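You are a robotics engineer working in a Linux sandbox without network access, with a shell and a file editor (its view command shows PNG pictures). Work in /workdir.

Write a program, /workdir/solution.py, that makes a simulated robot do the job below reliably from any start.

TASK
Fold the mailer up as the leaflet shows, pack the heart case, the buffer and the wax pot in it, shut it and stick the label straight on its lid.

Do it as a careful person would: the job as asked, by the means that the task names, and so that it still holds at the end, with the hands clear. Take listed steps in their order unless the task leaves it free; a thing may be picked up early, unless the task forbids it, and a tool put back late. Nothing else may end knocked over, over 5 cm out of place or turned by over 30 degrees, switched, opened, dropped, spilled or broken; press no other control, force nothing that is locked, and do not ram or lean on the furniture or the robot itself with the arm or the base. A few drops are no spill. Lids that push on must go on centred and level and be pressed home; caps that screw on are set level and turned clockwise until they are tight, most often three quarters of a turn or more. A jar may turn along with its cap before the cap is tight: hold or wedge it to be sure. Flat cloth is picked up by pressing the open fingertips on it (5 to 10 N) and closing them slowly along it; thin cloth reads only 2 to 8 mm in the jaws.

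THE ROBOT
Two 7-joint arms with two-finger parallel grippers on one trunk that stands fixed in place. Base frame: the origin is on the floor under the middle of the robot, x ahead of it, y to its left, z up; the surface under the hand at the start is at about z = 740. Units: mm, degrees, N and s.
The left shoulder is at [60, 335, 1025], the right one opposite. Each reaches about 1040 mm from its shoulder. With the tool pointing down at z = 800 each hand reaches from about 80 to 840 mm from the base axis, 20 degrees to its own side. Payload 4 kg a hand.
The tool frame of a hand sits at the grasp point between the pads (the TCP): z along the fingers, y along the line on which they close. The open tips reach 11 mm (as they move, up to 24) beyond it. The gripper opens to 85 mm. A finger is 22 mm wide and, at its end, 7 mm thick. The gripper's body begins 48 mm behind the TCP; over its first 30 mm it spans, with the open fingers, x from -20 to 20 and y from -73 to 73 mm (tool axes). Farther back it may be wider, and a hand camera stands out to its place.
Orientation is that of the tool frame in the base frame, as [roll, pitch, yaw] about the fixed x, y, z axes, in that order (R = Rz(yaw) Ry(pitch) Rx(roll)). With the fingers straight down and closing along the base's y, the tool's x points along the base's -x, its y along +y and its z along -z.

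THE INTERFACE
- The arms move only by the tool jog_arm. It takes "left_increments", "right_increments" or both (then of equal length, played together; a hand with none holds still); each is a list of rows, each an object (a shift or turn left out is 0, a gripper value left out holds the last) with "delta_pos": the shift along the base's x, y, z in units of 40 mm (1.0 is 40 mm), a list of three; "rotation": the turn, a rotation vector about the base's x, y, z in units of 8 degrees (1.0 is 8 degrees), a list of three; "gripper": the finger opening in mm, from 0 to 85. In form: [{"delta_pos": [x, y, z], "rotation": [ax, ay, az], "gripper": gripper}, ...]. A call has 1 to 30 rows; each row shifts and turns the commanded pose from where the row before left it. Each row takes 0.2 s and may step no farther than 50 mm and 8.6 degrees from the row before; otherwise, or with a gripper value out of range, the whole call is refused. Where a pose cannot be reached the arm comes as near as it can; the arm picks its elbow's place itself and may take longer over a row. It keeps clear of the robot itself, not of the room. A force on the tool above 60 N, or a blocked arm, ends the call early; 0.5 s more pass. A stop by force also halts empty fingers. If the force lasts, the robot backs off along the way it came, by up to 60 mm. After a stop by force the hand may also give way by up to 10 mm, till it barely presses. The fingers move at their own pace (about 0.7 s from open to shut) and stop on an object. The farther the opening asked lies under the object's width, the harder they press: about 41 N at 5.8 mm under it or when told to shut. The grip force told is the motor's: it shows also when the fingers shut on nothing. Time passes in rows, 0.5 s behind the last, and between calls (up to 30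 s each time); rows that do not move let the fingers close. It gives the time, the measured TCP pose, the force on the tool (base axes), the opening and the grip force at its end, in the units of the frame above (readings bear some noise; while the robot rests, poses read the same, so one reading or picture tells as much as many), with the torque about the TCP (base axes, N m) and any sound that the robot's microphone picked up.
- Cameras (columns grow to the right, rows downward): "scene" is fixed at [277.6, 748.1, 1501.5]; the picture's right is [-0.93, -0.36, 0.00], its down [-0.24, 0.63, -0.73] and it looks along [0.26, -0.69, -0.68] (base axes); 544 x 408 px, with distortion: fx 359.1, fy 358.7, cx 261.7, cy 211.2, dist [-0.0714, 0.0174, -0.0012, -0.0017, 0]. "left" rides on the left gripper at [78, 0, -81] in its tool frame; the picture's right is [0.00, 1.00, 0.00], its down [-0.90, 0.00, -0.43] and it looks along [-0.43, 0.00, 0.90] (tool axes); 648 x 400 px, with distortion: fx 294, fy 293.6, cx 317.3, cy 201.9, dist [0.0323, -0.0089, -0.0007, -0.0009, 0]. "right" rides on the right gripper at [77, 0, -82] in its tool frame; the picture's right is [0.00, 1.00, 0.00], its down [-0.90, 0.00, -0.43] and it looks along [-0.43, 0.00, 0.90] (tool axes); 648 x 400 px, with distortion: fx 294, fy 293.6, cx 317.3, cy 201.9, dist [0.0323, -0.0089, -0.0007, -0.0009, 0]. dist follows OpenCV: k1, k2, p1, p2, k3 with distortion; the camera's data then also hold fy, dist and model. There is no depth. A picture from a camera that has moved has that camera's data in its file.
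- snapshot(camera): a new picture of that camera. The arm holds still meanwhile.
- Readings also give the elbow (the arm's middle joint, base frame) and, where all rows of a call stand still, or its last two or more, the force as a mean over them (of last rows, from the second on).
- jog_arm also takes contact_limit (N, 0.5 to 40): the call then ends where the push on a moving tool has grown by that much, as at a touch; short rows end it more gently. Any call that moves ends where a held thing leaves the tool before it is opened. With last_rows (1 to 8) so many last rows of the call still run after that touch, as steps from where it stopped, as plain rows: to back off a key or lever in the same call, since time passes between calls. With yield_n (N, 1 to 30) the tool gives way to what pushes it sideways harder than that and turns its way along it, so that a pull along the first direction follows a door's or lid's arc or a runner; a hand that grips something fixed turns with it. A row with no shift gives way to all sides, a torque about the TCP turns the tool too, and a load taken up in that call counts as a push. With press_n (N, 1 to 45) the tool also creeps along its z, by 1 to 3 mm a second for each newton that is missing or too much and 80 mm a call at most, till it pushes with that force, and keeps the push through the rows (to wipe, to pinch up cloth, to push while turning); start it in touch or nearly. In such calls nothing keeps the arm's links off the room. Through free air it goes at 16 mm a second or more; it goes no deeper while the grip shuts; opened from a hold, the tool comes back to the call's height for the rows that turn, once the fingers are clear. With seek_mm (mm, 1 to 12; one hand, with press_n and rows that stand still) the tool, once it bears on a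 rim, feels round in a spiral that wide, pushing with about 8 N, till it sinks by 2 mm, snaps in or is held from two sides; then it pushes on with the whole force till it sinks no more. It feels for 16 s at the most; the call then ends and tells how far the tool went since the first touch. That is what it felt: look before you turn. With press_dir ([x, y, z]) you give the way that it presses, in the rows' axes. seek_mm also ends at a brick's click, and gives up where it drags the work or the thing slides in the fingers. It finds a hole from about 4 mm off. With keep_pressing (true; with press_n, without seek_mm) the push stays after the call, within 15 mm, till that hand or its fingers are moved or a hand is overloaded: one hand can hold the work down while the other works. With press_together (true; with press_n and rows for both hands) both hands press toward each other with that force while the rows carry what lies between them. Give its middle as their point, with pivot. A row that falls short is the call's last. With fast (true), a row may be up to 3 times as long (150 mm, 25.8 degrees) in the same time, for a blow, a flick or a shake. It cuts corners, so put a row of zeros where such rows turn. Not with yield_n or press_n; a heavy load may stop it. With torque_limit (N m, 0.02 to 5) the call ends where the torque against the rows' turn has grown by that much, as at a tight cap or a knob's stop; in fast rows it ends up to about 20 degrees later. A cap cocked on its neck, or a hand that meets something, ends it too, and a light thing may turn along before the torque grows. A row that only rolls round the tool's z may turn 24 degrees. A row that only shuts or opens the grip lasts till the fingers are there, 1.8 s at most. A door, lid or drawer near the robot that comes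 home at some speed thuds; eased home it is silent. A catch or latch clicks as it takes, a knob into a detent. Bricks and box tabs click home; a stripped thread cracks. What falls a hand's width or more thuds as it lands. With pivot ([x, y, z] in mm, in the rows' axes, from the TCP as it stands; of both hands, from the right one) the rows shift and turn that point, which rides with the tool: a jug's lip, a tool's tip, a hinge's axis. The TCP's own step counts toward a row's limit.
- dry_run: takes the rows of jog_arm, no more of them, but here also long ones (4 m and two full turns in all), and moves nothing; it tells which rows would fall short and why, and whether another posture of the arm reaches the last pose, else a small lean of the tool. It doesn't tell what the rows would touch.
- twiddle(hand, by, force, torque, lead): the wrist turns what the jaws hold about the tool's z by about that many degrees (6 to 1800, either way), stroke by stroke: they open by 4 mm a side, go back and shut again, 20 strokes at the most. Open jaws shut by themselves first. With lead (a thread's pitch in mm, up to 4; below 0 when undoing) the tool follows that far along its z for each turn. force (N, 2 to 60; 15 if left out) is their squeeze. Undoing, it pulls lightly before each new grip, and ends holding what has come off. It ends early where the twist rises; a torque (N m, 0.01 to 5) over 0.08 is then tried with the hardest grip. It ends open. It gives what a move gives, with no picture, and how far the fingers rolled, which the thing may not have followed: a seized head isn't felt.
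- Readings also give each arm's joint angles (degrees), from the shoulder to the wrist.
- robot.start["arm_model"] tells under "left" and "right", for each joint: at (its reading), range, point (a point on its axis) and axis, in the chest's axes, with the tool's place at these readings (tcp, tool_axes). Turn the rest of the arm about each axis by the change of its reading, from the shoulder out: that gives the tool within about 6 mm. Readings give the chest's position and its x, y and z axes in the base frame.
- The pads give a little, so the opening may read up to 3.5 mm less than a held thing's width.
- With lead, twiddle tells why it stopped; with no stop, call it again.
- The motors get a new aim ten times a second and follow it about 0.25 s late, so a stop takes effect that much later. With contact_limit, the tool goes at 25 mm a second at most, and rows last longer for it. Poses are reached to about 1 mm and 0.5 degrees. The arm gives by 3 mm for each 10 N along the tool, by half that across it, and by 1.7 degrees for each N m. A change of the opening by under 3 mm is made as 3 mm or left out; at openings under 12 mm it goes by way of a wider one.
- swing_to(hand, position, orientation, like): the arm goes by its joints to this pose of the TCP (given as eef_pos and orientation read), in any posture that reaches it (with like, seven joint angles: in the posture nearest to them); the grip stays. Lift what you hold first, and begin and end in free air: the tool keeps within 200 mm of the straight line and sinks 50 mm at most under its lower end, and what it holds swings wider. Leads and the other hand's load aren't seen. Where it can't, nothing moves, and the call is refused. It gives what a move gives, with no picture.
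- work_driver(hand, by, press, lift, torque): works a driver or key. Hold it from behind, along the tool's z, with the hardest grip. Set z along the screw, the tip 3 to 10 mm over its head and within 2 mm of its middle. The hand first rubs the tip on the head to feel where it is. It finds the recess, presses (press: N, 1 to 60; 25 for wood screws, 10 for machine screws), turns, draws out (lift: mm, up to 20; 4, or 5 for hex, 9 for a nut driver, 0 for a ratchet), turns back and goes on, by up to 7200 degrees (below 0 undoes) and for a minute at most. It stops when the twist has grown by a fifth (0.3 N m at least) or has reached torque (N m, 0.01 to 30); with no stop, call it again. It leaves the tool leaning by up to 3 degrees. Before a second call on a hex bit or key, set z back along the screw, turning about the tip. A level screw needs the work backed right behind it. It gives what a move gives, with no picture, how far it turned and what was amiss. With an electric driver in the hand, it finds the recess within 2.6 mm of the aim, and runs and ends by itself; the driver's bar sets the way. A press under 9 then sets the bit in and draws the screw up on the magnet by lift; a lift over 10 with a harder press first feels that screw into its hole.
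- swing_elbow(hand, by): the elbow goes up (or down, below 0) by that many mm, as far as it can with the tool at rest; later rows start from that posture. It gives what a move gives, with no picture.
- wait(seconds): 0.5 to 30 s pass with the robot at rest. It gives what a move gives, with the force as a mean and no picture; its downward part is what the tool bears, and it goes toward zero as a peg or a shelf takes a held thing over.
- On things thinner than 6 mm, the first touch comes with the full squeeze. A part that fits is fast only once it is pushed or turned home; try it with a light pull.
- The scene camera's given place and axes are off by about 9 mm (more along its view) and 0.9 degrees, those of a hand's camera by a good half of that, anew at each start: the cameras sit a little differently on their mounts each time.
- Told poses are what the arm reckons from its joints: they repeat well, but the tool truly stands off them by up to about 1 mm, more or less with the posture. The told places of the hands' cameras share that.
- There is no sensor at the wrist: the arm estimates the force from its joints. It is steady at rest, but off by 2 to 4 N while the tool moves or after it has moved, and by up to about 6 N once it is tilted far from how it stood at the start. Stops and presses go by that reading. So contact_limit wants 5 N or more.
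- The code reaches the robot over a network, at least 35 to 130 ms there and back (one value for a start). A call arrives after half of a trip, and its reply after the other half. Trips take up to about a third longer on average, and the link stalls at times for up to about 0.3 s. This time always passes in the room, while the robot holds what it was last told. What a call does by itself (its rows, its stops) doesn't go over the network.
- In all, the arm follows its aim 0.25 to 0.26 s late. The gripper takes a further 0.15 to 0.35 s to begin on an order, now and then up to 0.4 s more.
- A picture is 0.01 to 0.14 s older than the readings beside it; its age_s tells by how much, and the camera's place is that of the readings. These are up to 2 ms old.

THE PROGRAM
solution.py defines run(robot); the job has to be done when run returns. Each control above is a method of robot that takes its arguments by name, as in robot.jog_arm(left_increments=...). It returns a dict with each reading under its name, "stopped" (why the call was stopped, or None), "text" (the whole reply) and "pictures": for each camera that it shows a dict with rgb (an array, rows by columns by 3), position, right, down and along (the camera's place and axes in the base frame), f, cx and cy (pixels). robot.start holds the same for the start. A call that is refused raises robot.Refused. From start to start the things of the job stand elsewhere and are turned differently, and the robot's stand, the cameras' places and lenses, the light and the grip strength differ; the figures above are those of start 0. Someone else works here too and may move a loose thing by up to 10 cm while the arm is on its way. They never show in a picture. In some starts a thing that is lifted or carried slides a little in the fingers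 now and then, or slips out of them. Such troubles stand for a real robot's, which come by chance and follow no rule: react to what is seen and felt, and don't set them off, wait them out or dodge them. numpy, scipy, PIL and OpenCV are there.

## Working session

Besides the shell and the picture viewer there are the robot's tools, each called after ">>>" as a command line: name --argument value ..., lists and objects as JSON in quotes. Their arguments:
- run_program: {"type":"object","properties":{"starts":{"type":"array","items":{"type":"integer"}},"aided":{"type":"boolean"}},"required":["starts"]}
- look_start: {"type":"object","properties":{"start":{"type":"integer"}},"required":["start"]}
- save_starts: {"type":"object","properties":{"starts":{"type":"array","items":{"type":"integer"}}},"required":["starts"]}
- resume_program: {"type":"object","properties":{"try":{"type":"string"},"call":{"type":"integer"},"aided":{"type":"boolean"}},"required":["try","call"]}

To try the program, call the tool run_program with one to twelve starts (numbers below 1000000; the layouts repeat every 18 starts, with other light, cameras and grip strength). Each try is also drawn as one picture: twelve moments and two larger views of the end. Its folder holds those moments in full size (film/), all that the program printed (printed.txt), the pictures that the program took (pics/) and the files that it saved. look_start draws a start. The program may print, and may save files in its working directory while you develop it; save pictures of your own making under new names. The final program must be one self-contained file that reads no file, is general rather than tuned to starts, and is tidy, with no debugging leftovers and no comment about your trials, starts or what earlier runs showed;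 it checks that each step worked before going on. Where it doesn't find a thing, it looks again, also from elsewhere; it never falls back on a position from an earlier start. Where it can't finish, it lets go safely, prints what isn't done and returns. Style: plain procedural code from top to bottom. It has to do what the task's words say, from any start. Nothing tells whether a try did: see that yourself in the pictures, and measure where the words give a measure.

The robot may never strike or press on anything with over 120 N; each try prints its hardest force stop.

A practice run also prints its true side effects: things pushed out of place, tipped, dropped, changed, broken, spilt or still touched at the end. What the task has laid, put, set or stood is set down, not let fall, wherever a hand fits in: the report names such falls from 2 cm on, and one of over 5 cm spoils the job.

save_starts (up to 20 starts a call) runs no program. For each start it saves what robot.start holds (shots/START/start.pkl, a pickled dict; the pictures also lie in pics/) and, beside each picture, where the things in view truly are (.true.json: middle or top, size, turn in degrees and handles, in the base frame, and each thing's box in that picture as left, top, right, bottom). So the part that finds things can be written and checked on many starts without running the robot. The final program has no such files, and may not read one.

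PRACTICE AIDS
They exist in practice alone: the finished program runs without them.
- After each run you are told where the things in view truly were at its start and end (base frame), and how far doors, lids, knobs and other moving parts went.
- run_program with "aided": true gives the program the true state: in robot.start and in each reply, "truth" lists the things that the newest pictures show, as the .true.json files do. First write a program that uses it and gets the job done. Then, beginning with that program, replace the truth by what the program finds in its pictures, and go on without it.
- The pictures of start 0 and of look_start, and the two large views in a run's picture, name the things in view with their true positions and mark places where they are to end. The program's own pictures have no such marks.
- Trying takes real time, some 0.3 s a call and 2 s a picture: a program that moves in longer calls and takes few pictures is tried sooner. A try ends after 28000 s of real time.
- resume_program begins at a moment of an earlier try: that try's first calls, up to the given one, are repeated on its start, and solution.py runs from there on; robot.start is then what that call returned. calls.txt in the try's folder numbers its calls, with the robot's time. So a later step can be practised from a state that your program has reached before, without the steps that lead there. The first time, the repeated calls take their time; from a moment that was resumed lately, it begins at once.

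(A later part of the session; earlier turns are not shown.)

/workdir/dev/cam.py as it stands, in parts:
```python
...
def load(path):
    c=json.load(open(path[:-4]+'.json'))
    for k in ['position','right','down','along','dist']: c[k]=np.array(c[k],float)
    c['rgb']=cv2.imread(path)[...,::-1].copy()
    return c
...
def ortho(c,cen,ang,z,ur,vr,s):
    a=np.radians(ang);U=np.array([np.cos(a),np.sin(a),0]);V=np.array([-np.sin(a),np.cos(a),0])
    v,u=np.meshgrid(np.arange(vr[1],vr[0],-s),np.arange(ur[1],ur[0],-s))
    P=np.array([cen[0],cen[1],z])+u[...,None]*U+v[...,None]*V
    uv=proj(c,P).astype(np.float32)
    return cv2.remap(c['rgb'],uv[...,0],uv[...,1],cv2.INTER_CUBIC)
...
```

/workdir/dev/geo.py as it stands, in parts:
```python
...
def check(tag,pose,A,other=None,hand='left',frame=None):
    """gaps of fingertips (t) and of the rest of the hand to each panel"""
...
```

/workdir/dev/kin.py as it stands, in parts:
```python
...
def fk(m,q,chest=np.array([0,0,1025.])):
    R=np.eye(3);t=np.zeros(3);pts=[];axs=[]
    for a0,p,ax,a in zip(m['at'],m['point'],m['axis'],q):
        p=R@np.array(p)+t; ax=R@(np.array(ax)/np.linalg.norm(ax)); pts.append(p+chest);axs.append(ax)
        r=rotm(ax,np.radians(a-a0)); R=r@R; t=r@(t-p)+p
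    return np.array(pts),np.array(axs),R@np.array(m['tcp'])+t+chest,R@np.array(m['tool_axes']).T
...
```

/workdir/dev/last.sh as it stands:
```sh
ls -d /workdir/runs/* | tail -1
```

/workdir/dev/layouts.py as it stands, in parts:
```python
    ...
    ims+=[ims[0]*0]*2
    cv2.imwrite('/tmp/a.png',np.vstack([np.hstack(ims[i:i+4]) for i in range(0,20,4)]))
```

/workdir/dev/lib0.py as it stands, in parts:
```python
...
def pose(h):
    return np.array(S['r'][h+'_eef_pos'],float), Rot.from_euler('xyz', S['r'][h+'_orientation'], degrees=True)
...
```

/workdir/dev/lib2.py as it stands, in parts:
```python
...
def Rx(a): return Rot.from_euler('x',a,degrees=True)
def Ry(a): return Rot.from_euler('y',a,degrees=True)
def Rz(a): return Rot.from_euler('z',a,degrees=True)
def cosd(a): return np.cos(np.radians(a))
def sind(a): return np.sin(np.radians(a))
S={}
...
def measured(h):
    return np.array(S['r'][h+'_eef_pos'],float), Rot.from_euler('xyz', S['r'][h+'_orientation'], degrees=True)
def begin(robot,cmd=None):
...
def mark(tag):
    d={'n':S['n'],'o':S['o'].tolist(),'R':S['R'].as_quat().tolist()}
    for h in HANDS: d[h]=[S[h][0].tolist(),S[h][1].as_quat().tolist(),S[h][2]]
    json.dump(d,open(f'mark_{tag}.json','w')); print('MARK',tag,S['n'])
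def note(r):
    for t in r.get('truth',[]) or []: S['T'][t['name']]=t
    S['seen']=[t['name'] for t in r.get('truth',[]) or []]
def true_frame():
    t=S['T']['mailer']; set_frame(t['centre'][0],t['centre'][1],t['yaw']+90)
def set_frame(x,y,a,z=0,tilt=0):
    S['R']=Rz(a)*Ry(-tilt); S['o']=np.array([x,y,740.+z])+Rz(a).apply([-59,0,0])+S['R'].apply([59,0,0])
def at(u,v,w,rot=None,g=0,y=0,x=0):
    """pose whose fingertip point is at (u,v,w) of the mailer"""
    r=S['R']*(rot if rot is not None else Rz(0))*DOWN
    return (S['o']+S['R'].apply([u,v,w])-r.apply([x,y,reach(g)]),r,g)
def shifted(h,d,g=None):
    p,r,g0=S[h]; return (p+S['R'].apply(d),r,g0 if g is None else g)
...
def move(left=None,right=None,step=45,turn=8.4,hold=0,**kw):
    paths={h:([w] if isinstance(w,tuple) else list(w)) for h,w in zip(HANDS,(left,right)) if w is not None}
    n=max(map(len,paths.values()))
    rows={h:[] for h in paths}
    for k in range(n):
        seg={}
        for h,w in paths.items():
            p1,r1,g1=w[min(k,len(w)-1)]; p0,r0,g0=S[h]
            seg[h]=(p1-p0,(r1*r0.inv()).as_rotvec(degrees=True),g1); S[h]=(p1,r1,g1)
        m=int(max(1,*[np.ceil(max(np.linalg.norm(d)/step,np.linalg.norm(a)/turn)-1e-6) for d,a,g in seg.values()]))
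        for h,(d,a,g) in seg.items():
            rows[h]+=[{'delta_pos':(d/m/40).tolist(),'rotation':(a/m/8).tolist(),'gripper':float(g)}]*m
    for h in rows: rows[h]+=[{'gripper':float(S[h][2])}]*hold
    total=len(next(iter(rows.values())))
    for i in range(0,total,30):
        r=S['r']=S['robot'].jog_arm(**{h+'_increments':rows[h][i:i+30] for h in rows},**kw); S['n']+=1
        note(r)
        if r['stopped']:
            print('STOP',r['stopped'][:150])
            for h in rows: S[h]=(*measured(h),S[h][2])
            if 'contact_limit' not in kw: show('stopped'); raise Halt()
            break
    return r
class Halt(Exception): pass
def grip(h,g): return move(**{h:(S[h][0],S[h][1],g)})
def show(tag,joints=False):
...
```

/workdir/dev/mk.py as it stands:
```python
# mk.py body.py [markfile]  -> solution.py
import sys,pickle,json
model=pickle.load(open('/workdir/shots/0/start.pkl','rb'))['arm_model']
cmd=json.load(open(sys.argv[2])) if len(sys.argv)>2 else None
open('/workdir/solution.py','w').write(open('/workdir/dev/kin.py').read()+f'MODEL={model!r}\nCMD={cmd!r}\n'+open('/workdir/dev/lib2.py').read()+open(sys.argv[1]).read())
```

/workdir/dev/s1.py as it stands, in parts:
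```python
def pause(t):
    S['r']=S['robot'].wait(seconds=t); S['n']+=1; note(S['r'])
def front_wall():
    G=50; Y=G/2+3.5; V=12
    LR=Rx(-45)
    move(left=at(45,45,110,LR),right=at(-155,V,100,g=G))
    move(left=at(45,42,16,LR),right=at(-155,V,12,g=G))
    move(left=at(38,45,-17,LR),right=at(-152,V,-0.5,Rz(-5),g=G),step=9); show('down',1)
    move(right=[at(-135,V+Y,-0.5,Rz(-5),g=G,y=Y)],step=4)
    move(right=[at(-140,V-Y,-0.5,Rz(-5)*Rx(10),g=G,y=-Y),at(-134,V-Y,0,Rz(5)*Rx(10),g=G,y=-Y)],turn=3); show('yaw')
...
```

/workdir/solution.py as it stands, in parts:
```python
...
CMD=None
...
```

View /workdir/runs/014_start0/film.png

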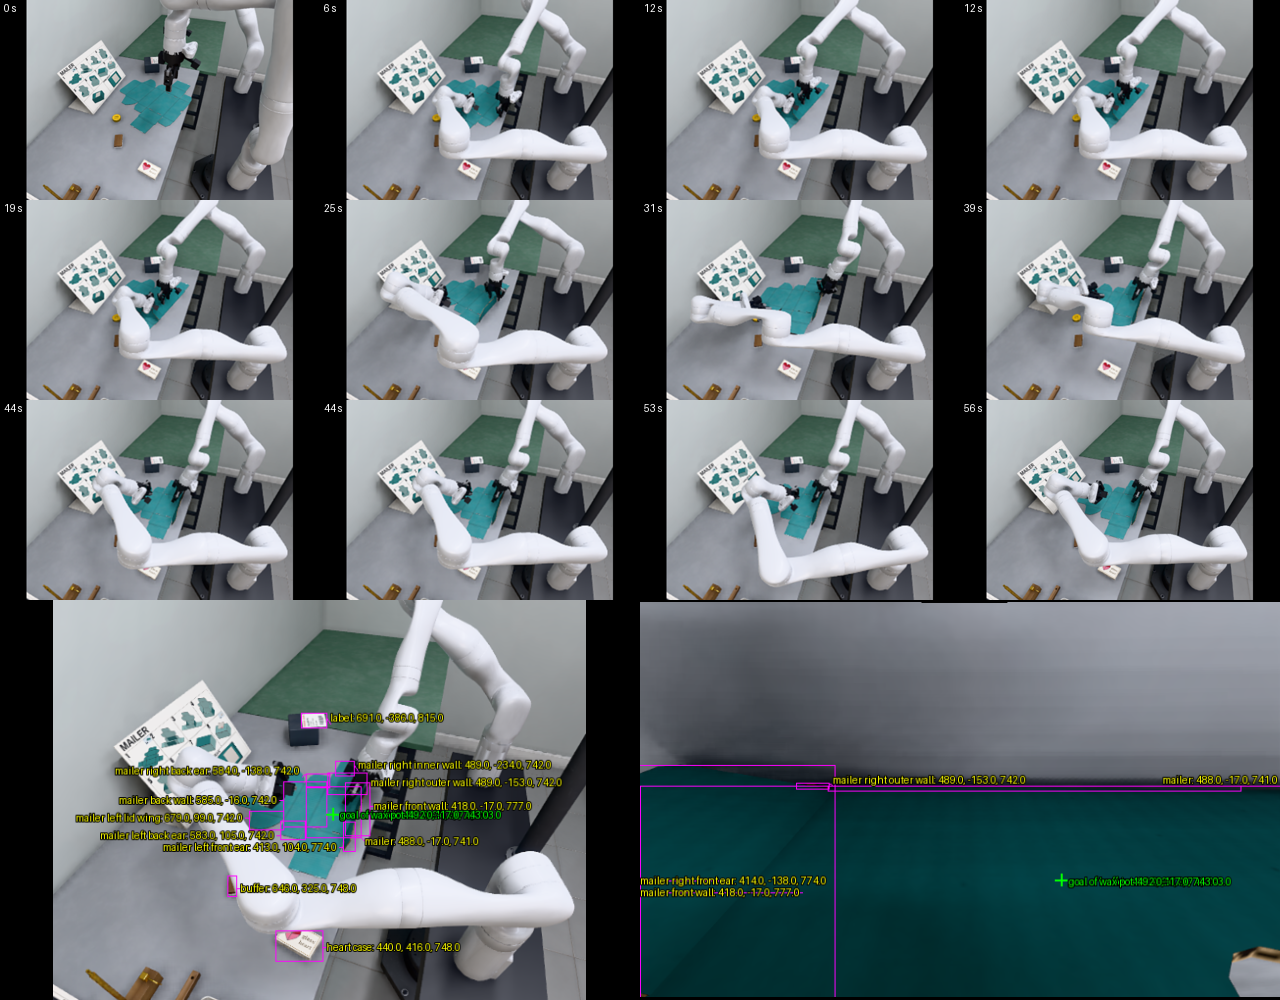

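```bash
cd /workdir; python3 - <<'E'
import pickle,numpy as np
for s in (0,5):
  m=pickle.load(open(f'/workdir/shots/{s}/start.pkl','rb'))['arm_model']
  for h in m:
    print(h,m[h])
E
python3 - <<'E'
import pickle,numpy as np
for s in range(18):
  d=pickle.load(open(f'/workdir/shots/{s}/start.pkl','rb'))
  print(s,d['chest position'],d['left_eef_pos'],d['left_joint angles'],d['right_eef_pos'],d['right_joint angles'])
E
```

```text
left {'at': [-2.17, 12.17, -29.2, 87.74, 5.97, 81.64, 152.56], 'range': [[-175.0, 175.0], [-126.0, 126.0], [-175.0, 175.0], [2.0, 145.0], [-175.0, 175.0], [-117.0, 117.0], [-175.0, 175.0]], 'point': [[60.0, 330.0, -128.4], [59.8, 335.4, 0.0], [103.9, 343.4, 205.7], [145.4, 339.4, 412.0], [325.7, 239.0, 382.3], [418.7, 190.7, 366.9], [418.6, 190.5, 199.5]], 'axis': [[0.0, 0.0, -1.0], [-0.0378, 0.9993, 0.0], [0.2107, 0.008, 0.9775], [0.4436, 0.8903, -0.1029], [0.8787, -0.4546, -0.1454], [0.4595, 0.8882, 0.0], [0.0, 0.0001, -1.0]], 'slides': [False, False, False, False, False, False, False], 'tcp': [418.6, 190.5, 57.4], 'tool_axes': [[-1.0, -0.0014, 0.0], [-0.0014, 1.0, 0.0001], [0.0, 0.0001, -1.0]]}
right {'at': [-7.15, 30.81, -45.37, 74.94, 21.56, 82.67, 143.26], 'range': [[-175.0, 175.0], [-126.0, 126.0], [-175.0, 175.0], [2.0, 145.0], [-175.0, 175.0], [-117.0, 117.0], [-175.0, 175.0]], 'point': [[60.0, -330.0, -128.4], [59.3, -335.3, 0.0], [165.5, -355.1, 180.7], [269.1, -363.5, 363.7], [431.6, -235.1, 340.1], [515.8, -172.1, 326.9], [516.1, -171.7, 159.4]], 'axis': [[0.0, 0.0, 1.0], [0.1244, 0.9922, 0.0], [-0.5083, 0.0637, -0.8588], [-0.519, 0.7732, 0.3645], [-0.7957, -0.5928, 0.1244], [-0.5974, 0.8019, -0.0001], [-0.0026, -0.0018, 1.0]], 'slides': [False, False, False, False, False, False, False], 'tcp': [516.5, -171.4, 17.4], 'tool_axes':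 [[-1.0, 0.0009, -0.0026], [0.0009, 1.0, 0.0018], [0.0026, 0.0018, -1.0]]}
left {'at': [-36.08, 33.78, -57.85, 83.22, 28.61, 78.57, 157.12], 'range': [[-175.0, 175.0], [-126.0, 126.0], [-175.0, 175.0], [2.0, 145.0], [-175.0, 175.0], [-117.0, 117.0], [-175.0, 175.0]], 'point': [[60.0, 330.0, -128.4], [56.8, 334.3, 0.0], [147.6, 408.4, 174.9], [240.5, 471.9, 352.7], [427.1, 386.8, 315.0], [522.7, 346.2, 294.2], [523.0, 345.7, 126.8]], 'axis': [[0.0, 0.0, -1.0], [-0.5889, 0.8082, 0.0], [0.4493, 0.3274, 0.8312], [0.2554, 0.8445, -0.4707], [0.9031, -0.3822, -0.1957], [0.3895, 0.921, -0.0012], [0.0018, -0.0021, -1.0]], 'slides': [False, False, False, False, False, False, False], 'tcp': [523.2, 345.4, -15.3], 'tool_axes': [[-1.0, 0.0007, -0.0018], [0.0007, 1.0, -0.0021], [0.0018, -0.0021, -1.0]]}
right {'at': [7.74, 23.19, -33.42, 82.58, 12.83, 78.0, 138.35], 'range': [[-175.0, 175.0], [-126.0, 126.0], [-175.0, 175.0], [2.0, 145.0], [-175.0, 175.0], [-117.0, 117.0], [-175.0, 175.0]], 'point': [[60.0, -330.0, -128.4], [60.7, -335.3, 0.0], [143.7, -330.5, 193.4], [221.8, -314.5, 388.2], [370.2, -174.1, 346.4], [447.5, -105.1, 324.4], [447.5, -104.9, 157.0]], 'axis': [[0.0, 0.0, 1.0], [-0.1346, 0.9909, 0.0], [-0.3901, -0.053, -0.9192], [-0.614, 0.7589, 0.2168], [-0.7308, -0.6504, 0.2072], [-0.6649, 0.7469, -0.0004], [-0.0008, -0.0002, 1.0]], 'slides': [False, False, False, False, False, False, False], 'tcp': [447.6, -104.9, 14.9], 'tool_axes': [[-1.0, -0.0004, -0.0008], [-0.0004, 1.0, 0.0002], [0.0008, 0.0002, -1.0]]}
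0 [0.1, 0.0, 1025.0] [418.7, 190.6, 1082.3] [-2.2, 12.2, -29.2, 87.7, 6.0, 81.6, 152.6] [516.7, -171.1, 1042.2] [-7.1, 30.8, -45.4, 74.9, 21.6, 82.7, 143.3]
1 [0.1, 0.0, 1024.5] [484.3, 246.5, 1039.0] [-8.7, 20.1, -27.9, 85.8, 9.5, 76.5, 160.0] [446.8, -107.4, 1074.5] [11.1, 21.2, -28.1, 77.7, 9.8, 83.6, 141.3]
2 [-0.1, 0.0, 1024.8] [471.3, 270.4, 1009.7] [-37.3, 36.4, -76.7, 92.0, 35.8, 80.6, 137.0] [511.5, -183.8, 1027.0] [-9.8, 30.6, -46.4, 78.7, 22.0, 79.9, 143.5]
3 [-0.3, 0.2, 1024.7] [422.1, 181.8, 1065.3] [2.5, 13.1, -24.9, 89.3, 5.5, 78.9, 152.2] [413.1, -201.3, 1076.8] [-26.9, 18.0, -62.7, 89.5, 16.0, 82.2, 143.1]
4 [-0.1, -0.0, 1025.0] [473.8, 266.0, 1043.5] [-16.5, 19.2, -34.9, 87.5, 11.1, 76.8, 160.5] [533.4, -103.4, 1003.2] [9.3, 34.5, -29.6, 71.1, 16.6, 78.5, 142.2]
5 [0.2, 0.1, 1024.6] [523.3, 345.4, 1009.6] [-36.1, 33.8, -57.9, 83.2, 28.6, 78.6, 157.1] [447.7, -104.8, 1039.5] [7.7, 23.2, -33.4, 82.6, 12.8, 78.0, 138.3]
6 [0.1, 0.0, 1024.6] [544.6, 310.9, 989.3] [-32.7, 41.8, -66.2, 81.1, 38.1, 81.3, 146.6] [445.0, -117.4, 1072.6] [9.7, 20.2, -28.0, 79.3, 9.4, 82.8, 142.6]
7 [-0.1, -0.0, 1024.8] [495.7, 222.5, 1041.6] [-19.1, 28.2, -52.9, 81.8, 22.5, 81.0, 146.0] [484.3, -247.0, 988.1] [-28.6, 33.4, -63.7, 91.8, 30.8, 74.2, 140.1]
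8 [0.1, -0.0, 1024.9] [428.5, 167.8, 1067.4] [2.8, 14.9, -27.3, 87.0, 6.8, 79.8, 149.3] [439.4, -136.8, 1051.9] [0.0, 20.4, -38.2, 85.1, 12.7, 78.8, 141.0]
9 [0.2, -0.0, 1024.8] [471.0, 342.9, 1025.9] [45.6, 25.4, 70.3, 93.8, -24.4, 78.2, -152.0] [517.4, -166.6, 989.5] [-6.4, 33.2, -43.8, 81.3, 23.1, 74.7, 141.2]
10 [-0.0, -0.0, 1024.7] [493.0, 228.6, 981.7] [-10.5, 25.8, -34.9, 90.6, 15.5, 68.4, 152.6] [478.5, -257.7, 1018.1] [-35.1, 38.5, -79.0, 89.4, 37.9, 83.6, 134.1]
11 [-0.0, -0.1, 1024.8] [472.1, 412.6, 1061.9] [23.3, 18.5, 48.6, 86.8, -14.0, 80.9, -153.9] [375.9, -14.2, 1029.7] [42.0, 20.0, -4.2, 85.1, 1.7, 74.9, 133.6]
12 [0.1, 0.1, 1024.8] [487.8, 464.9, 1066.7] [5.3, 20.5, 33.9, 80.3, -11.3, 82.6, -151.6] [373.0, -50.5, 1033.9] [33.4, 16.7, -10.9, 89.3, 3.3, 74.3, 135.1]
13 [-0.1, -0.0, 1024.9] [514.9, 356.8, 1004.0] [26.9, 26.1, 46.3, 87.9, -19.3, 74.2, -158.2] [454.9, -65.6, 1074.9] [23.8, 23.7, -16.0, 72.2, 6.4, 85.0, 141.1]
14 [0.0, -0.1, 1024.9] [531.1, 324.7, 988.6] [33.1, 30.9, 52.6, 86.8, -25.0, 74.8, -157.7] [516.3, -169.2, 984.8] [-7.0, 33.4, -44.3, 82.2, 23.5, 73.9, 141.0]
15 [-0.0, 0.0, 1024.8] [503.0, 206.1, 1043.6] [-5.1, 24.3, -31.9, 79.9, 12.9, 79.2, 153.2] [507.4, -193.3, 986.1] [-13.7, 33.2, -50.6, 85.1, 26.0, 74.0, 140.6]
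16 [-0.0, 0.0, 1024.9] [474.5, 264.5, 1009.4] [138.8, -49.1, 83.9, 94.5, 48.7, 91.7, 123.8] [521.6, -151.8, 1016.7] [-0.5, 31.2, -36.9, 76.1, 18.6, 78.5, 144.2]
17 [0.0, -0.1, 1024.9] [456.4, 428.8, 1080.3] [2.9, 13.6, 22.4, 85.2, -5.2, 82.3, -160.4] [376.3, -3.7, 1028.5] [45.3, 21.0, -0.5, 83.7, 0.2, 75.3, 134.0]
```

```bash
cd /workdir; cat >> dev/geo.py <<'E'
import pickle
ARM=pickle.load(open('/workdir/shots/0/start.pkl','rb'))['arm_model']
LO=np.array([r[0] for r in ARM['left']['range']]); HI=np.array([r[1] for r in ARM['left']['range']])
def ik(hand,pose,q,pref=None,it=60):
    q=np.array(q,float); p1,r1=pose[0],pose[1]
    for i in range(it):
        pts,axs,p,R=fk(ARM[hand],q)
        e=np.r_[(p1-p)/300,(r1*Rot.from_matrix(R).inv()).as_rotvec()]
        J=np.vstack([np.cross(axs,p-pts).T/300,axs.T])
        W=np.where((q>=HI-1e-6)|(q<=LO+1e-6),0.05,1.0)
        Jw=J*W; Ji=(Jw.T@np.linalg.inv(Jw@Jw.T+1e-4*np.eye(6)))*W[:,None]
        dq=Ji@e
        if pref is not None and i<it-8: dq+=(np.eye(7)-Ji@J)@np.radians(np.array(pref)-q)*0.2
        dq*=min(1,0.3/(abs(dq).max()+1e-9)); q=np.clip(q+np.degrees(dq),LO,HI)
        if pref is None and np.linalg.norm(e)<1e-4: break
    return q,np.linalg.norm(e[:3])*300+np.degrees(np.linalg.norm(e[3:])),pts[3]
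def follow(hand,poses,q,pref=None,tags=None):
    for k,P in enumerate(poses):
        q,e,el=ik(hand,P,q,pref)
        print(tags[k] if tags else k,np.round(q).astype(int).tolist(),'elbow',np.round(el).astype(int).tolist(),'ERR %.0f'%e if e>0.5 else '')
    return q
E
cat > dev/g1.py <<'E'
from geo import *
set_frame(480,0,0)
R=at(-22,-50,3,Ry(-20),g=40)
def lean(l,az,roll): return Rz(-az)*Rx(-l)*Rz(roll)
def push(th,l,az,roll,d=56,v=72,off=12):
    return at(59+d*cosd(th)+off*sind(th),v,1.35+d*sind(th)-off*cosd(th),lean(l,az,roll))
for name,f in [('az15',lambda th:(np.interp(th,[45,100],[68,52]),15,np.clip(120-th,10,90))),('az15flip',lambda th:(np.interp(th,[45,100],[68,52]),15,np.clip(60+th,90,170)))]:
    print(name)
    ths=(45,60,75,90,110,130,146)
    for th in ths:
        check(th,push(th,*f(th)),dict(front=80,back=th,lid=-max(0,(th-112)*52/34)),R)
    follow('left',[at(115,200,40,lean(68,15,90))]+[push(th,*f(th)) for th in ths],[-20,70,-40,60,0,80,90],[-20,70,-40,60,0,80,90])
E
cd dev; python3 g1.py
```

```text
az15
45: back t-3/-4@[5,8,20] lid t5/2@[7,-4,20] beL t5/-8@[-9,32,61] wingL t11/-8@[12,-12,74] | low 21 wrist 622 other 144
60: back t-2/-2@[5,8,20] lid t5/2@[7,-4,20] beL t5/-7@[-9,40,70] wingL t12/-3@[0,-15,94] | low 40 wrist 603 other 134
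75: back t-1/-0@[5,8,20] lid t5/4@[7,-4,20] beL t5/-8@[9,25,52] wingL t12/1@[12,-10,45] | low 49 wrist 583 other 123
90: back t0/3@[5,8,20] lid t6/6 beL t5/-5@[9,32,61] wingL t12/3@[12,10,45] | low 56 wrist 563 other 112
110: back t1/7 beL t7/7 | low 58 wrist 540 other 97
130: back t3/9 | low 52 wrist 521 other 85
146: back t4/11 | low 43 wrist 509 other 78
0 [-34, 87, -52, 55, -6, 80, 117] elbow [405, 570, 1050] 
1 [-27, 89, -59, 64, -3, 65, 126] elbow [432, 527, 1035] 
2 [-28, 87, -63, 69, 4, 61, 134] elbow [425, 537, 1055] 
3 [-30, 85, -66, 75, 11, 57, 142] elbow [419, 545, 1071] 
4 [-31, 83, -69, 80, 19, 55, 149] elbow [413, 551, 1084] 
5 [-32, 83, -74, 85, 28, 53, 160] elbow [407, 562, 1080] 
6 [-34, 84, -74, 89, 30, 50, 158] elbow [401, 572, 1076] 
7 [-35, 85, -74, 92, 32, 48, 157] elbow [398, 578, 1070] 
az15flip
45: back t-5/-5@[5,8,20] lid t6/2@[7,4,20] beL t5/-5@[5,8,36] wingL t13/0@[12,-12,74] | low 21 wrist 622 other 145
60: back t-2/-3@[5,8,28] lid t3/-0@[5,8,20] beL t4/-5@[-12,10,45] wingL t11/-7@[12,10,45] | low 40 wrist 603 other 137
75: back t-2/-2@[-5,8,20] lid t3/2@[5,8,20] beL t6/-3@[-12,10,45] wingL t10/-12@[0,15,94] | low 49 wrist 583 other 125
90: back t-0/1@[-5,8,20] lid t4/2@[-5,8,20] beL t8/4 wingL t10/-8@[-9,25,52] | low 56 wrist 563 other 113
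110: back t2/8 lid t7/9 | low 58 wrist 540 other 98
130: back t3/11 | low 52 wrist 521 other 86
146: back t3/11 | low 43 wrist 509 other 79
0 [-34, 87, -52, 55, -6, 80, 117] elbow [405, 570, 1050] 
1 [-25, 86, -52, 64, -12, 65, 101] elbow [438, 513, 1058] 
2 [-24, 80, -47, 70, -15, 62, 87] elbow [435, 504, 1105] 
3 [-22, 73, -42, 75, -19, 59, 73] elbow [429, 488, 1151] 
4 [-20, 67, -37, 80, -23, 56, 60] elbow [421, 467, 1193] 
5 [-17, 62, -31, 86, -30, 54, 44] elbow [412, 443, 1227] 
6 [-18, 61, -31, 90, -31, 51, 47] elbow [408, 447, 1231] 
7 [-18, 61, -31, 93, -32, 49, 49] elbow [408, 450, 1229] 
```

```bash
cd /workdir; python3 - <<'E'
s=open('dev/lib2.py').read()
s=s.replace("""            break
    return r""","""            break
        for h in rows:
            if i+30>=total and (np.linalg.norm(measured(h)[0]-S[h][0])>28 or np.degrees((measured(h)[1]*S[h][1].inv()).magnitude())>6):
                show('FELL SHORT '+h,1); print(r['text']); raise Halt()
    return r""")
s+='''
def pause(t):
    S['r']=S['robot'].wait(seconds=t); S['n']+=1; note(S['r'])
def lean(l,az,roll,s=1): return Rz(-az*s)*Rx(-l*s)*Rz(roll*s)
def swing(h,pose,like):
    p,r,g=pose
    S['r']=S['robot'].swing_to(hand=h,position=p.tolist(),orientation=r.as_euler('xyz',degrees=True).tolist(),like=like); S['n']+=1; note(S['r'])
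    S[h]=(p,r,S[h][2])
'''
open('dev/lib2.py','w').write(s)
E
cat > dev/s2.py <<'E'
def front_wall():
    G=50; Y=G/2+3.5; V=12
    LR=lean(45,0,180)
    swing('left',at(45,120,200,lean(30,0,180)),[0,45,-15,90,10,50,-30]); show('swung',1)
    move(left=[at(45,45,110,LR),at(45,42,16,LR)],right=[at(-155,V,100,g=G),at(-155,V,12,g=G)])
    move(left=at(38,45,-13,LR),right=at(-152,V,-0.5,Rz(-5),g=G),step=9); show('down',1)
    move(right=[at(-135,V+Y,-0.5,Rz(-5),g=G,y=Y)],step=4)
    move(right=[at(-140,V-Y,-0.5,Rz(-5)*Rx(10),g=G,y=-Y),at(-134,V-Y,0,Rz(5)*Rx(10),g=G,y=-Y)],turn=3); show('yaw')
    move(right=[at(u,V-Y,w,Rz(5)*Rx(10),g=G,y=-Y) for u,w in [(-131,14),(-120,30)]]+[at(u,V,w,g=G) for u,w in [(-100,48),(-70,58),(-48,56),(-30,47),(-15,31)]],step=12); show('lift')
    pause(6); show('held')
    move(right=[at(u,V,w,g=G) for u,w in [(-48,56),(-90,65)]],step=30); show('free')
def backpush(th,d=56,v=72,off=12):
    return at(59+d*cosd(th)+off*sind(th),v,1.35+d*sind(th)-off*cosd(th),lean(np.interp(th,[45,100],[68,55]),22,np.clip(120-th,55,90)))
GRIP=(-59,-25,40,Rz(-90))
def carry(x,y,a):
    move(left=[shifted('left',[0,10,40]),at(60,230,170,lean(55,10,110))],right=[at(-80,-10,105,g=45),at(-59,-25,105,Rz(-90),g=45)])
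    move(right=at(*GRIP,g=45),step=30)
    grip('right',0); show('grip',1)
    t=S['T']['mailer']; set_frame(t['centre'][0],t['centre'][1],t['yaw']+90,z=30,tilt=26); p1=at(*GRIP)
    set_frame(x,y,a,z=35,tilt=28); p2=at(*GRIP)
    set_frame(x,y,a,z=0,tilt=20); p3=at(*GRIP); p4=at(-59,-25,105,Rz(-90),g=35)
    set_frame(x,y,a)
    move(right=[p1,p2],step=20,turn=5); show('lifted',1)
    U=lean(68,22,90)
    move(left=[at(130,230,110,U),at(125,200,45,U)]); show('beside',1)
    move(left=[at(108,72,32,U)],step=30); show('under',1)
    move(right=p3,step=12); show('lowered')
    grip('right',35)
    HR=Ry(-18)
    move(right=[p4]); show('released')
    move(right=[at(-30,-50,110,HR,g=40),at(-20,-50,25,HR,g=40)]); show('over')
    move(right=at(-20,-50,-8,HR,g=40),left=backpush(45),step=10); show('pressed',1)
def back_wall():
    for th in(75,100,125,146):
        move(left=[backpush(th-12),backpush(th)],step=15); show(f'back{th}')
    pause(6); show('held',1)
    move(left=[backpush(th) for th in(120,100,75)],step=25); show('free')
def run(robot):
    begin(robot,CMD); true_frame()
    try:
        front_wall(); mark('front'); true_frame()
        carry(490,-20,0); mark('carried')
        back_wall(); mark('back')
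    except Halt: pass
    print('real',time.time()-S['t0'])
E
python3 dev/mk.py dev/s2.py
```

```text
(no output)
```

>>> run_program --starts '[0]' --aided true

```text
start 0: the program ran to its end; ended at 61 s after 25 calls; force stops 0; side effects: pk box is still touched; picture: runs/015_start0/film.png
truly, at the start (base frame, mm): mailer middle [517.0, -25.0, 741.0], turned -106.0 degrees; heart case middle [440.0, 416.0, 748.0], turned 170.0 degrees; mailer inside top [520.0, -26.0, 743.0], turned -106.0 degrees; buffer middle [646.0, 325.0, 748.0], turned 115.0 degrees; wax pot middle [730.0, 192.0, 748.0], turned 25.0 degrees; label middle [691.0, -386.0, 815.0], turned -65.0 degrees; mailer right outer wall middle [478.0, -155.0, 741.0], turned to -0.0 degrees (shut 90.0, open 0.0); mailer right wall top middle [467.0, -194.0, 741.0], turned to 0.0 degrees (shut 90.0, open 0.0); mailer right back ear middle [573.0, -168.0, 741.0], turned to 0.0 degrees (shut 90.0, open 0.0); mailer right inner wall middle [455.0, -233.0, 741.0], turned to 0.0 degrees (shut 90.0, open 0.0); mailer right front ear middle [391.0, -114.0, 741.0], turned to -0.0 degrees (shut 90.0, open 0.0); mailer back wall middle [609.0, -52.0, 741.0], turned to -0.0 degrees (shut 90.0, open 0.0); mailer right lid wing middle [667.0, -189.0, 741.0], turned to 0.0 degrees (shut 90.0, open 0.0); mailer left front ear middle [460.0, 119.0, 741.0], turned to -0.0 degrees (shut 90.0, open 0.0); mailer front wall middle [424.0, 2.0, 741.0], turned to -0.0 degrees (shut 90.0, open 0.0); mailer lid middle [700.0, -79.0, 741.0], turned to -0.0 degrees (shut 90.0, open 0.0)
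truly, at the end (base frame, mm): mailer middle [488.0, -17.0, 741.0], turned -90.0 degrees; heart case middle [440.0, 416.0, 748.0], turned 170.0 degrees; mailer inside top [492.0, -17.0, 743.0], turned -90.0 degrees; buffer middle [646.0, 325.0, 748.0], turned 115.0 degrees; wax pot middle [730.0, 192.0, 748.0], turned 25.0 degrees; label middle [691.0, -386.0, 815.0], turned -65.0 degrees; mailer front wall middle [417.0, -17.0, 776.0], turned to 70.0 degrees (shut 90.0, open 0.0); mailer left back ear middle [584.0, 104.0, 742.0], turned to 0.2 degrees (shut 90.0, open 0.0); mailer right front ear middle [412.0, -138.0, 774.0], turned to -11.0 degrees (shut 90.0, open 0.0); mailer right outer wall middle [488.0, -153.0, 742.0], turned to 0.1 degrees (shut 90.0, open 0.0); mailer back wall middle [585.0, -18.0, 742.0], turned to 0.0 degrees (shut 90.0, open 0.0); mailer left lid wing middle [680.0, 97.0, 742.0], turned to 0.3 degrees (shut 90.0, open 0.0); mailer left outer wall middle [489.0, 119.0, 742.0], turned to 0.1 degrees (shut 90.0, open 0.0); mailer right wall top middle [488.0, -194.0, 742.0], turned to -0.1 degrees (shut 90.0, open 0.0); mailer right back ear middle [583.0, -139.0, 742.0], turned to 0.0 degrees (shut 90.0, open 0.0); mailer left wall top middle [489.0, 159.0, 742.0], turned to 0.0 degrees (shut 90.0, open 0.0)
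truly, parts that move: mailer right outer wall turns from 90 (shut) to 0 (open) degrees: -0 at the start, -0 to 0.2 on the way, 0.1 at the end; mailer right wall top turns from 90 (shut) to 0 (open) degrees: 0 at the start, -0.1 to 0 on the way, -0.1 at the end; mailer right back ear turns from 90 (shut) to 0 (open) degrees: 0 at the start, 0 to 0 on the way, 0 at the end; mailer right inner wall turns from 90 (shut) to 0 (open) degrees: 0 at the start, -0.1 to 0 on the way, -0.1 at the end; mailer right front ear turns from 90 (shut) to 0 (open) degrees: -0 at the start, -26.1 to -0 on the way, -11 at the end; mailer back wall turns from 90 (shut) to 0 (open) degrees: -0 at the start, -0 to 0.3 on the way, 0 at the end; mailer right lid wing turns from 90 (shut) to 0 (open) degrees: 0 at the start, 0 to 0 on the way, 0 at the end; mailer left front ear turns from 90 (shut) to 0 (open) degrees: -0 at the start, -26.1 to -0 on the way, -11 at the end
-202, 1336]
      [519, -23, 742] -15.0 0 fw=90 lfe=-11 rfe=-11
#12 t37 lifted: L[147.3,201.1,170.4] g0.0 F[2,2,-3] R[-78.8,-25.6,71.1] g2.9 F[0,0,-1] gap 294/326
      [-20, 78, -63, 33, 7, 101, 83][442, 480, 1117] [73, 31, 24, 125, 48, 14, -10][129, -121, 1383]
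      [487, -18, 772] 0.0 6 fw=56 lfe=-11 rfe=-11
#13 t39 beside: L[125.0,200.2,45.5] g0.0 F[3,2,-2] R[-78.4,-25.6,70.5] g2.9 F[1,0,0] gap 290/327
      [-26, 94, -66, 37, 8, 95, 111][435, 520, 998] [73, 31, 24, 125, 48, 14, -11][129, -120, 1383]
      [487, -18, 772] 0.0 6 fw=56 lfe=-11 rfe=-11
#14 t40 under: L[107.4,72.0,32.0] g0.0 F[3,2,-4] R[-78.4,-25.6,70.6] g2.9 F[0,0,0] gap 198/320
      [-20, 95, -68, 49, 8, 77, 106][452, 481, 997] [73, 31, 24, 125, 48, 14, -10][129, -120, 1383]
      [487, -18, 772] 0.0 6 fw=56 lfe=-11 rfe=-11
#15 t42 lowered: L[107.5,72.4,32.4] g0.0 F[3,2,-4] R[-73.7,-25.6,36.8] g2.9 F[-1,0,1] gap 189/333
      [487, -18, 742] 0.0 0 fw=70 lfe=-11 rfe=-11
#17 t44 released: L[107.3,72.4,32.3] g0.0 F[3,2,-4] R[-96.0,-25.8,98.8] g34.8 F[0,0,1] gap 208/318
      [488, -18, 742] 0.0 0 fw=70 lfe=-11 rfe=-11
#18 t47 over: L[107.4,72.4,32.3] g0.0 F[4,1,-4] R[-20.3,-50.8,24.9] g40.0 F[-1,1,2] gap 146/307
      [488, -18, 742] 0.0 0 fw=70 rfe=-11
#19 t48 pressed: L[106.3,72.0,32.4] g0.0 F[1,0,-3] R[-20.7,-49.6,5.6] g41.6 F[-6,-2,30] gap 141/290
      [-20, 96, -71, 50, 11, 77, 120][450, 485, 990] [32, 41, -12, 115, 65, 22, 79][298, -190, 1343]
      [488, -18, 741] 0.0 0 fw=70 rfe=-11
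MARK carried 19
#20 t50 back75: L[84.8,72.9,53.2] g0.0 F[3,1,-4] R[-20.6,-49.5,5.6] g41.6 F[-6,-2,31] gap 121/250
      [488, -18, 741] 0.0 0 fw=70 rfe=-11
#21 t51 back100: L[60.1,72.9,59.0] g0.0 F[1,0,-4] R[-20.6,-49.5,5.6] g41.6 F[-5,-2,30] gap 102/219
      [488, -18, 741] 0.0 0 fw=70 rfe=-11
#22 t52 back125: L[36.6,72.8,54.9] g0.0 F[2,-1,-3] R[-20.6,-49.5,5.6] g41.6 F[-6,-2,31] gap 86/208
      [488, -18, 741] 0.0 0 fw=70 lfe=-11 rfe=-11
#23 t53 back146: L[18.4,72.4,42.9] g0.0 F[2,0,-3] R[-20.6,-49.5,5.6] g41.6 F[-6,-2,31] gap 75/206
      [488, -17, 741] 0.0 0 fw=70 lfe=-11 rfe=-11
#24 t59 held: L[18.6,72.2,43.1] g0.0 F[2,0,-3] R[-20.5,-49.5,5.6] g41.6 F[-6,-2,31] gap 75/206
      [-29, 85, -70, 82, 22, 56, 125][423, 539, 1069] [32, 41, -13, 115, 65, 22, 79][298, -191, 1343]
      [488, -17, 741] 0.0 0 fw=70 lfe=-11 rfe=-11
#25 t61 free: L[83.6,72.2,52.9] g0.0 F[1,1,-3] R[-20.5,-49.5,5.6] g41.6 F[-6,-2,31] gap 120/249
      [488, -17, 741] 0.0 0 fw=70 rfe=-11
MARK back 25
real 101.30950808525085
```

```bash
cd /workdir; head -24 $(sh dev/last.sh)/printed.txt | cut -c1-200
```

```text
#1 t8 swung: L[44.8,126.0,211.1] g85.1 F[1,1,-3] R[40.0,-140.5,291.2] g85.1 F[0,0,0] gap 157/316
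      [-8, 49, -38, 65, -3, 72, -2][370, 381, 1305] [-7, 31, -45, 75, 22, 83, 143][269, -363, 1388]
      [517, -25, 741] -16.0 0 
#3 t12 down: L[41.8,43.1,5.9] g0.0 F[0,3,27] R[-152.7,11.0,0.0] g50.4 F[-2,0,4] gap 121/227
      [-11, 71, -42, 75, -9, 47, 15][449, 410, 1164] [31, 48, -28, 100, 33, 41, 82][331, -175, 1307]
      [517, -25, 741] -16.0 0 
#5 t16 yaw: L[42.5,43.1,5.9] g0.0 F[2,3,26] R[-145.4,9.3,5.1] g50.4 F[-12,-3,2] gap 123/240
      [517, -25, 741] -16.0 0 fw=7
#6 t21 lift: L[44.5,43.5,5.9] g0.0 F[4,2,24] R[-20.3,13.8,35.1] g49.5 F[-10,1,10] gap 27/177
      [520, -26, 741] -15.0 0 fw=145 lfe=-22 rfe=-22
#7 t27 held: L[44.5,43.5,5.9] g0.0 F[4,2,24] R[-19.5,13.5,34.2] g49.3 F[-8,1,9] gap 26/178
      [520, -26, 741] -15.0 0 fw=146 lfe=-26 rfe=-26
#8 t29 free: L[44.5,43.5,5.9] g0.0 F[4,2,25] R[-91.1,10.6,65.6] g49.3 F[1,1,1] gap 81/194
      [520, -26, 741] -15.0 0 fw=86 lfe=-11 rfe=-11
MARK front 8
#11 t35 grip: L[59.7,230.3,170.4] g0.0 F[2,2,-3] R[-59.1,-26.0,37.8] g2.9 F[0,-1,1] gap 186/281
      [-20, 78, -63, 33, 7, 101, 83][442, 480, 1117] [28, 42, -14, 95, 13, 44, 27][312, -202, 1336]
      [519, -23, 742] -15.0 0 fw=90 lfe=-11 rfe=-11
#12 t37 lifted: L[147.3,201.1,170.4] g0.0 F[2,2,-3] R[-78.8,-25.6,71.1] g2.9 F[0,0,-1] gap 294/326
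      [-20, 78, -63, 33, 7, 101, 83][442, 480, 1117] [73, 31, 24, 125, 48, 14, -10][129, -121, 1383]
      [487, -18, 772] 0.0 6 fw=56 lfe=-11 rfe=-11
#13 t39 beside: L[125.0,200.2,45.5] g0.0 F[3,2,-2] R[-78.4,-25.6,70.5] g2.9 F[1,0,0] gap 290/327
      [-26, 94, -66, 37, 8, 95, 111][435, 520, 998] [73, 31, 24, 125, 48, 14, -11][129, -120, 1383]
      [487, -18, 772] 0.0 6 fw=56 lfe=-11 rfe=-11
```

```bash
cd /workdir/dev; cat > g2.py <<'E'
from cam import *
import glob
ims=[]
for s in range(18):
    c=load(glob.glob(f'/workdir/shots/{s}/pics/*scene.png')[0])
    im=ortho(c,(0,0),0,740,(200,1000),(-700,800),4)[...,::-1].copy()
    for x in(300,400,500,900): cv2.line(im,(0,(1000-x)//4),(25,(1000-x)//4),(0,0,255)); cv2.line(im,(350,(1000-x)//4),(375,(1000-x)//4),(0,0,255))
    for x in(300,400):
        for y in range(0,375,12): im[(1000-x)//4,y]=(0,0,255)
    cv2.putText(im,str(s),(5,20),0,0.7,(0,255,255),2); ims.append(im)
ims+=[ims[0]*0]*2
cv2.imwrite('/tmp/a.png',np.vstack([np.hstack(ims[i:i+4]) for i in range(0,20,4)]))
E
python3 g2.py
```

```text
(no output)
```

View /tmp/a.png

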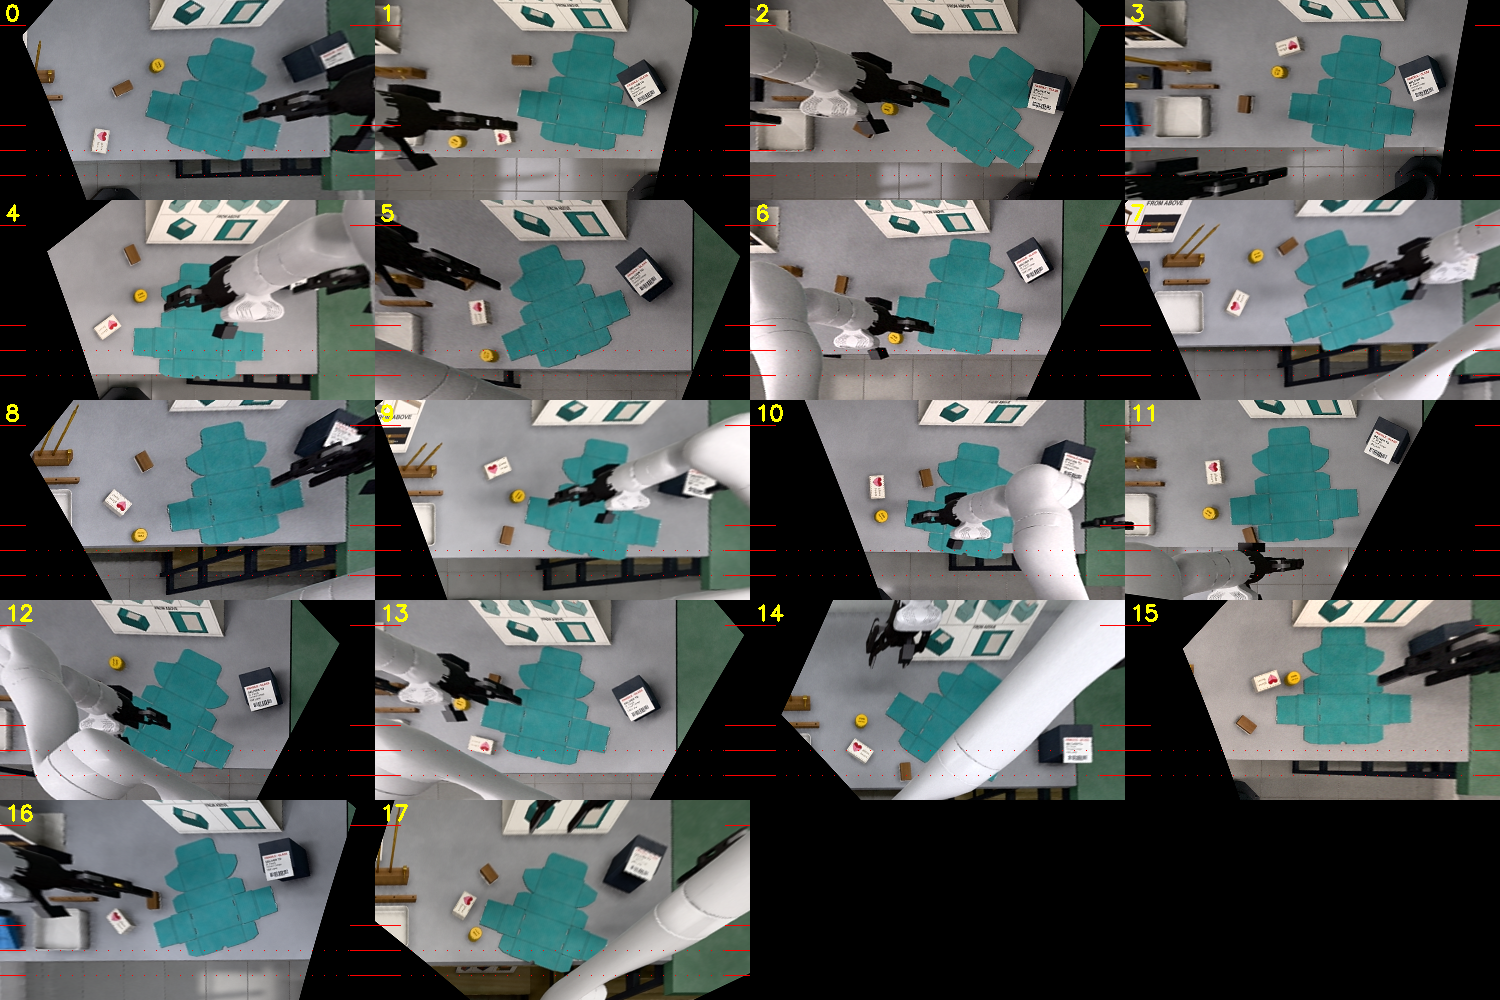

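```bash
cd /workdir; cat > dev/s2.py <<'E'
def slide(x,y,a):
    swing('left',at(0,150,200,Rz(180)),[0,35,-15,90,5,55,-30]); show('swung',1)
    hl=lambda w:at(0,145,w,Rz(180)); hr=lambda w:at(0,-145,w)
    move(left=[hl(14)],right=[hr(14)])
    move(left=hl(-2),right=hr(-2),step=8); show('press')
    t=S['T']['mailer']; x0,y0,a0=t['centre'][0],t['centre'][1],t['yaw']+90
    L=[];R=[]
    for f in np.linspace(0,1,5)[1:]:
        set_frame(x0+(x-x0)*f,y0+(y-y0)*f,a0+(a-a0)*f); L.append(hl(-2)); R.append(hr(-2))
    move(left=L,right=R,step=15); show('slid')
    move(left=hl(40),right=hr(40))
def front_wall():
    G=50; Y=G/2+3.5; V=0
    LR=lean(45,0,180)
    move(left=[at(45,42,16,LR)],right=[at(-155,V,14,g=G)])
    move(left=at(35,40,-12,LR),right=at(-152,V,0,Rz(-5),g=G),step=9); show('down',1)
    move(right=[at(-135,V+Y,0,Rz(-5),g=G,y=Y)],step=4)
    move(right=[at(-140,V-Y,0,Rz(-5)*Rx(10),g=G,y=-Y),at(-134,V-Y,0.3,Rz(5)*Rx(10),g=G,y=-Y)],turn=3); show('yaw')
    move(right=[at(u,V-Y,w,Rz(5)*Rx(10),g=G,y=-Y) for u,w in [(-131,14),(-120,30)]]+[at(u,V,w,g=G) for u,w in [(-100,48),(-70,58),(-48,56),(-36,51)]],step=12); show('lift')
    move(right=[at(u,V,w,g=G) for u,w in [(-70,58),(-118,58),(-118,76),(-100,76)]],step=30); show('free')
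def backpush(th,d=56,v=72,off=12):
    return at(59+d*cosd(th)+off*sind(th),v,1.35+d*sind(th)-off*cosd(th),lean(np.interp(th,[45,100],[68,55]),20,np.clip(120-th,55,90)))
def seesaw():
    G=50
    rim=lambda f:at(-59-73*cosd(f),0,3.5+73*sind(f),g=G)
    U=lean(68,20,90)
    move(left=[shifted('left',[0,10,30]),at(110,230,90,lean(60,10,110))])
    move(right=[rim(f) for f in(55,40,25,12,0)],step=14); show('tipped',1)
    move(left=[at(110,200,42,U),at(100,72,42,U)],step=35); show('under',1)
    HR=Ry(-28)
    move(right=[rim(f) for f in(15,30,45)]+[at(-100,-10,80,g=40)],step=25); show('released')
    move(right=[at(-45,-50,80,HR,g=40),at(-28,-50,28,HR,g=40)]); show('over')
    move(right=at(-28,-50,-8,HR,g=40),left=backpush(45),step=10); show('pressed',1)
def back_wall():
    for th in(75,100,125,148):
        move(left=[backpush(th-12),backpush(th)],step=15); show(f'back{th}')
    pause(6); show('held',1)
    move(left=[backpush(th) for th in(120,100,75)],step=25); show('free')
def run(robot):
    begin(robot,CMD); true_frame()
    try:
        slide(490,-20,0); true_frame()
        front_wall(); mark('front')
        seesaw(); mark('under')
        back_wall(); mark('back')
    except Halt: pass
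    print('real',time.time()-S['t0'])
E
python3 dev/mk.py dev/s2.py
```

```text
(no output)
```

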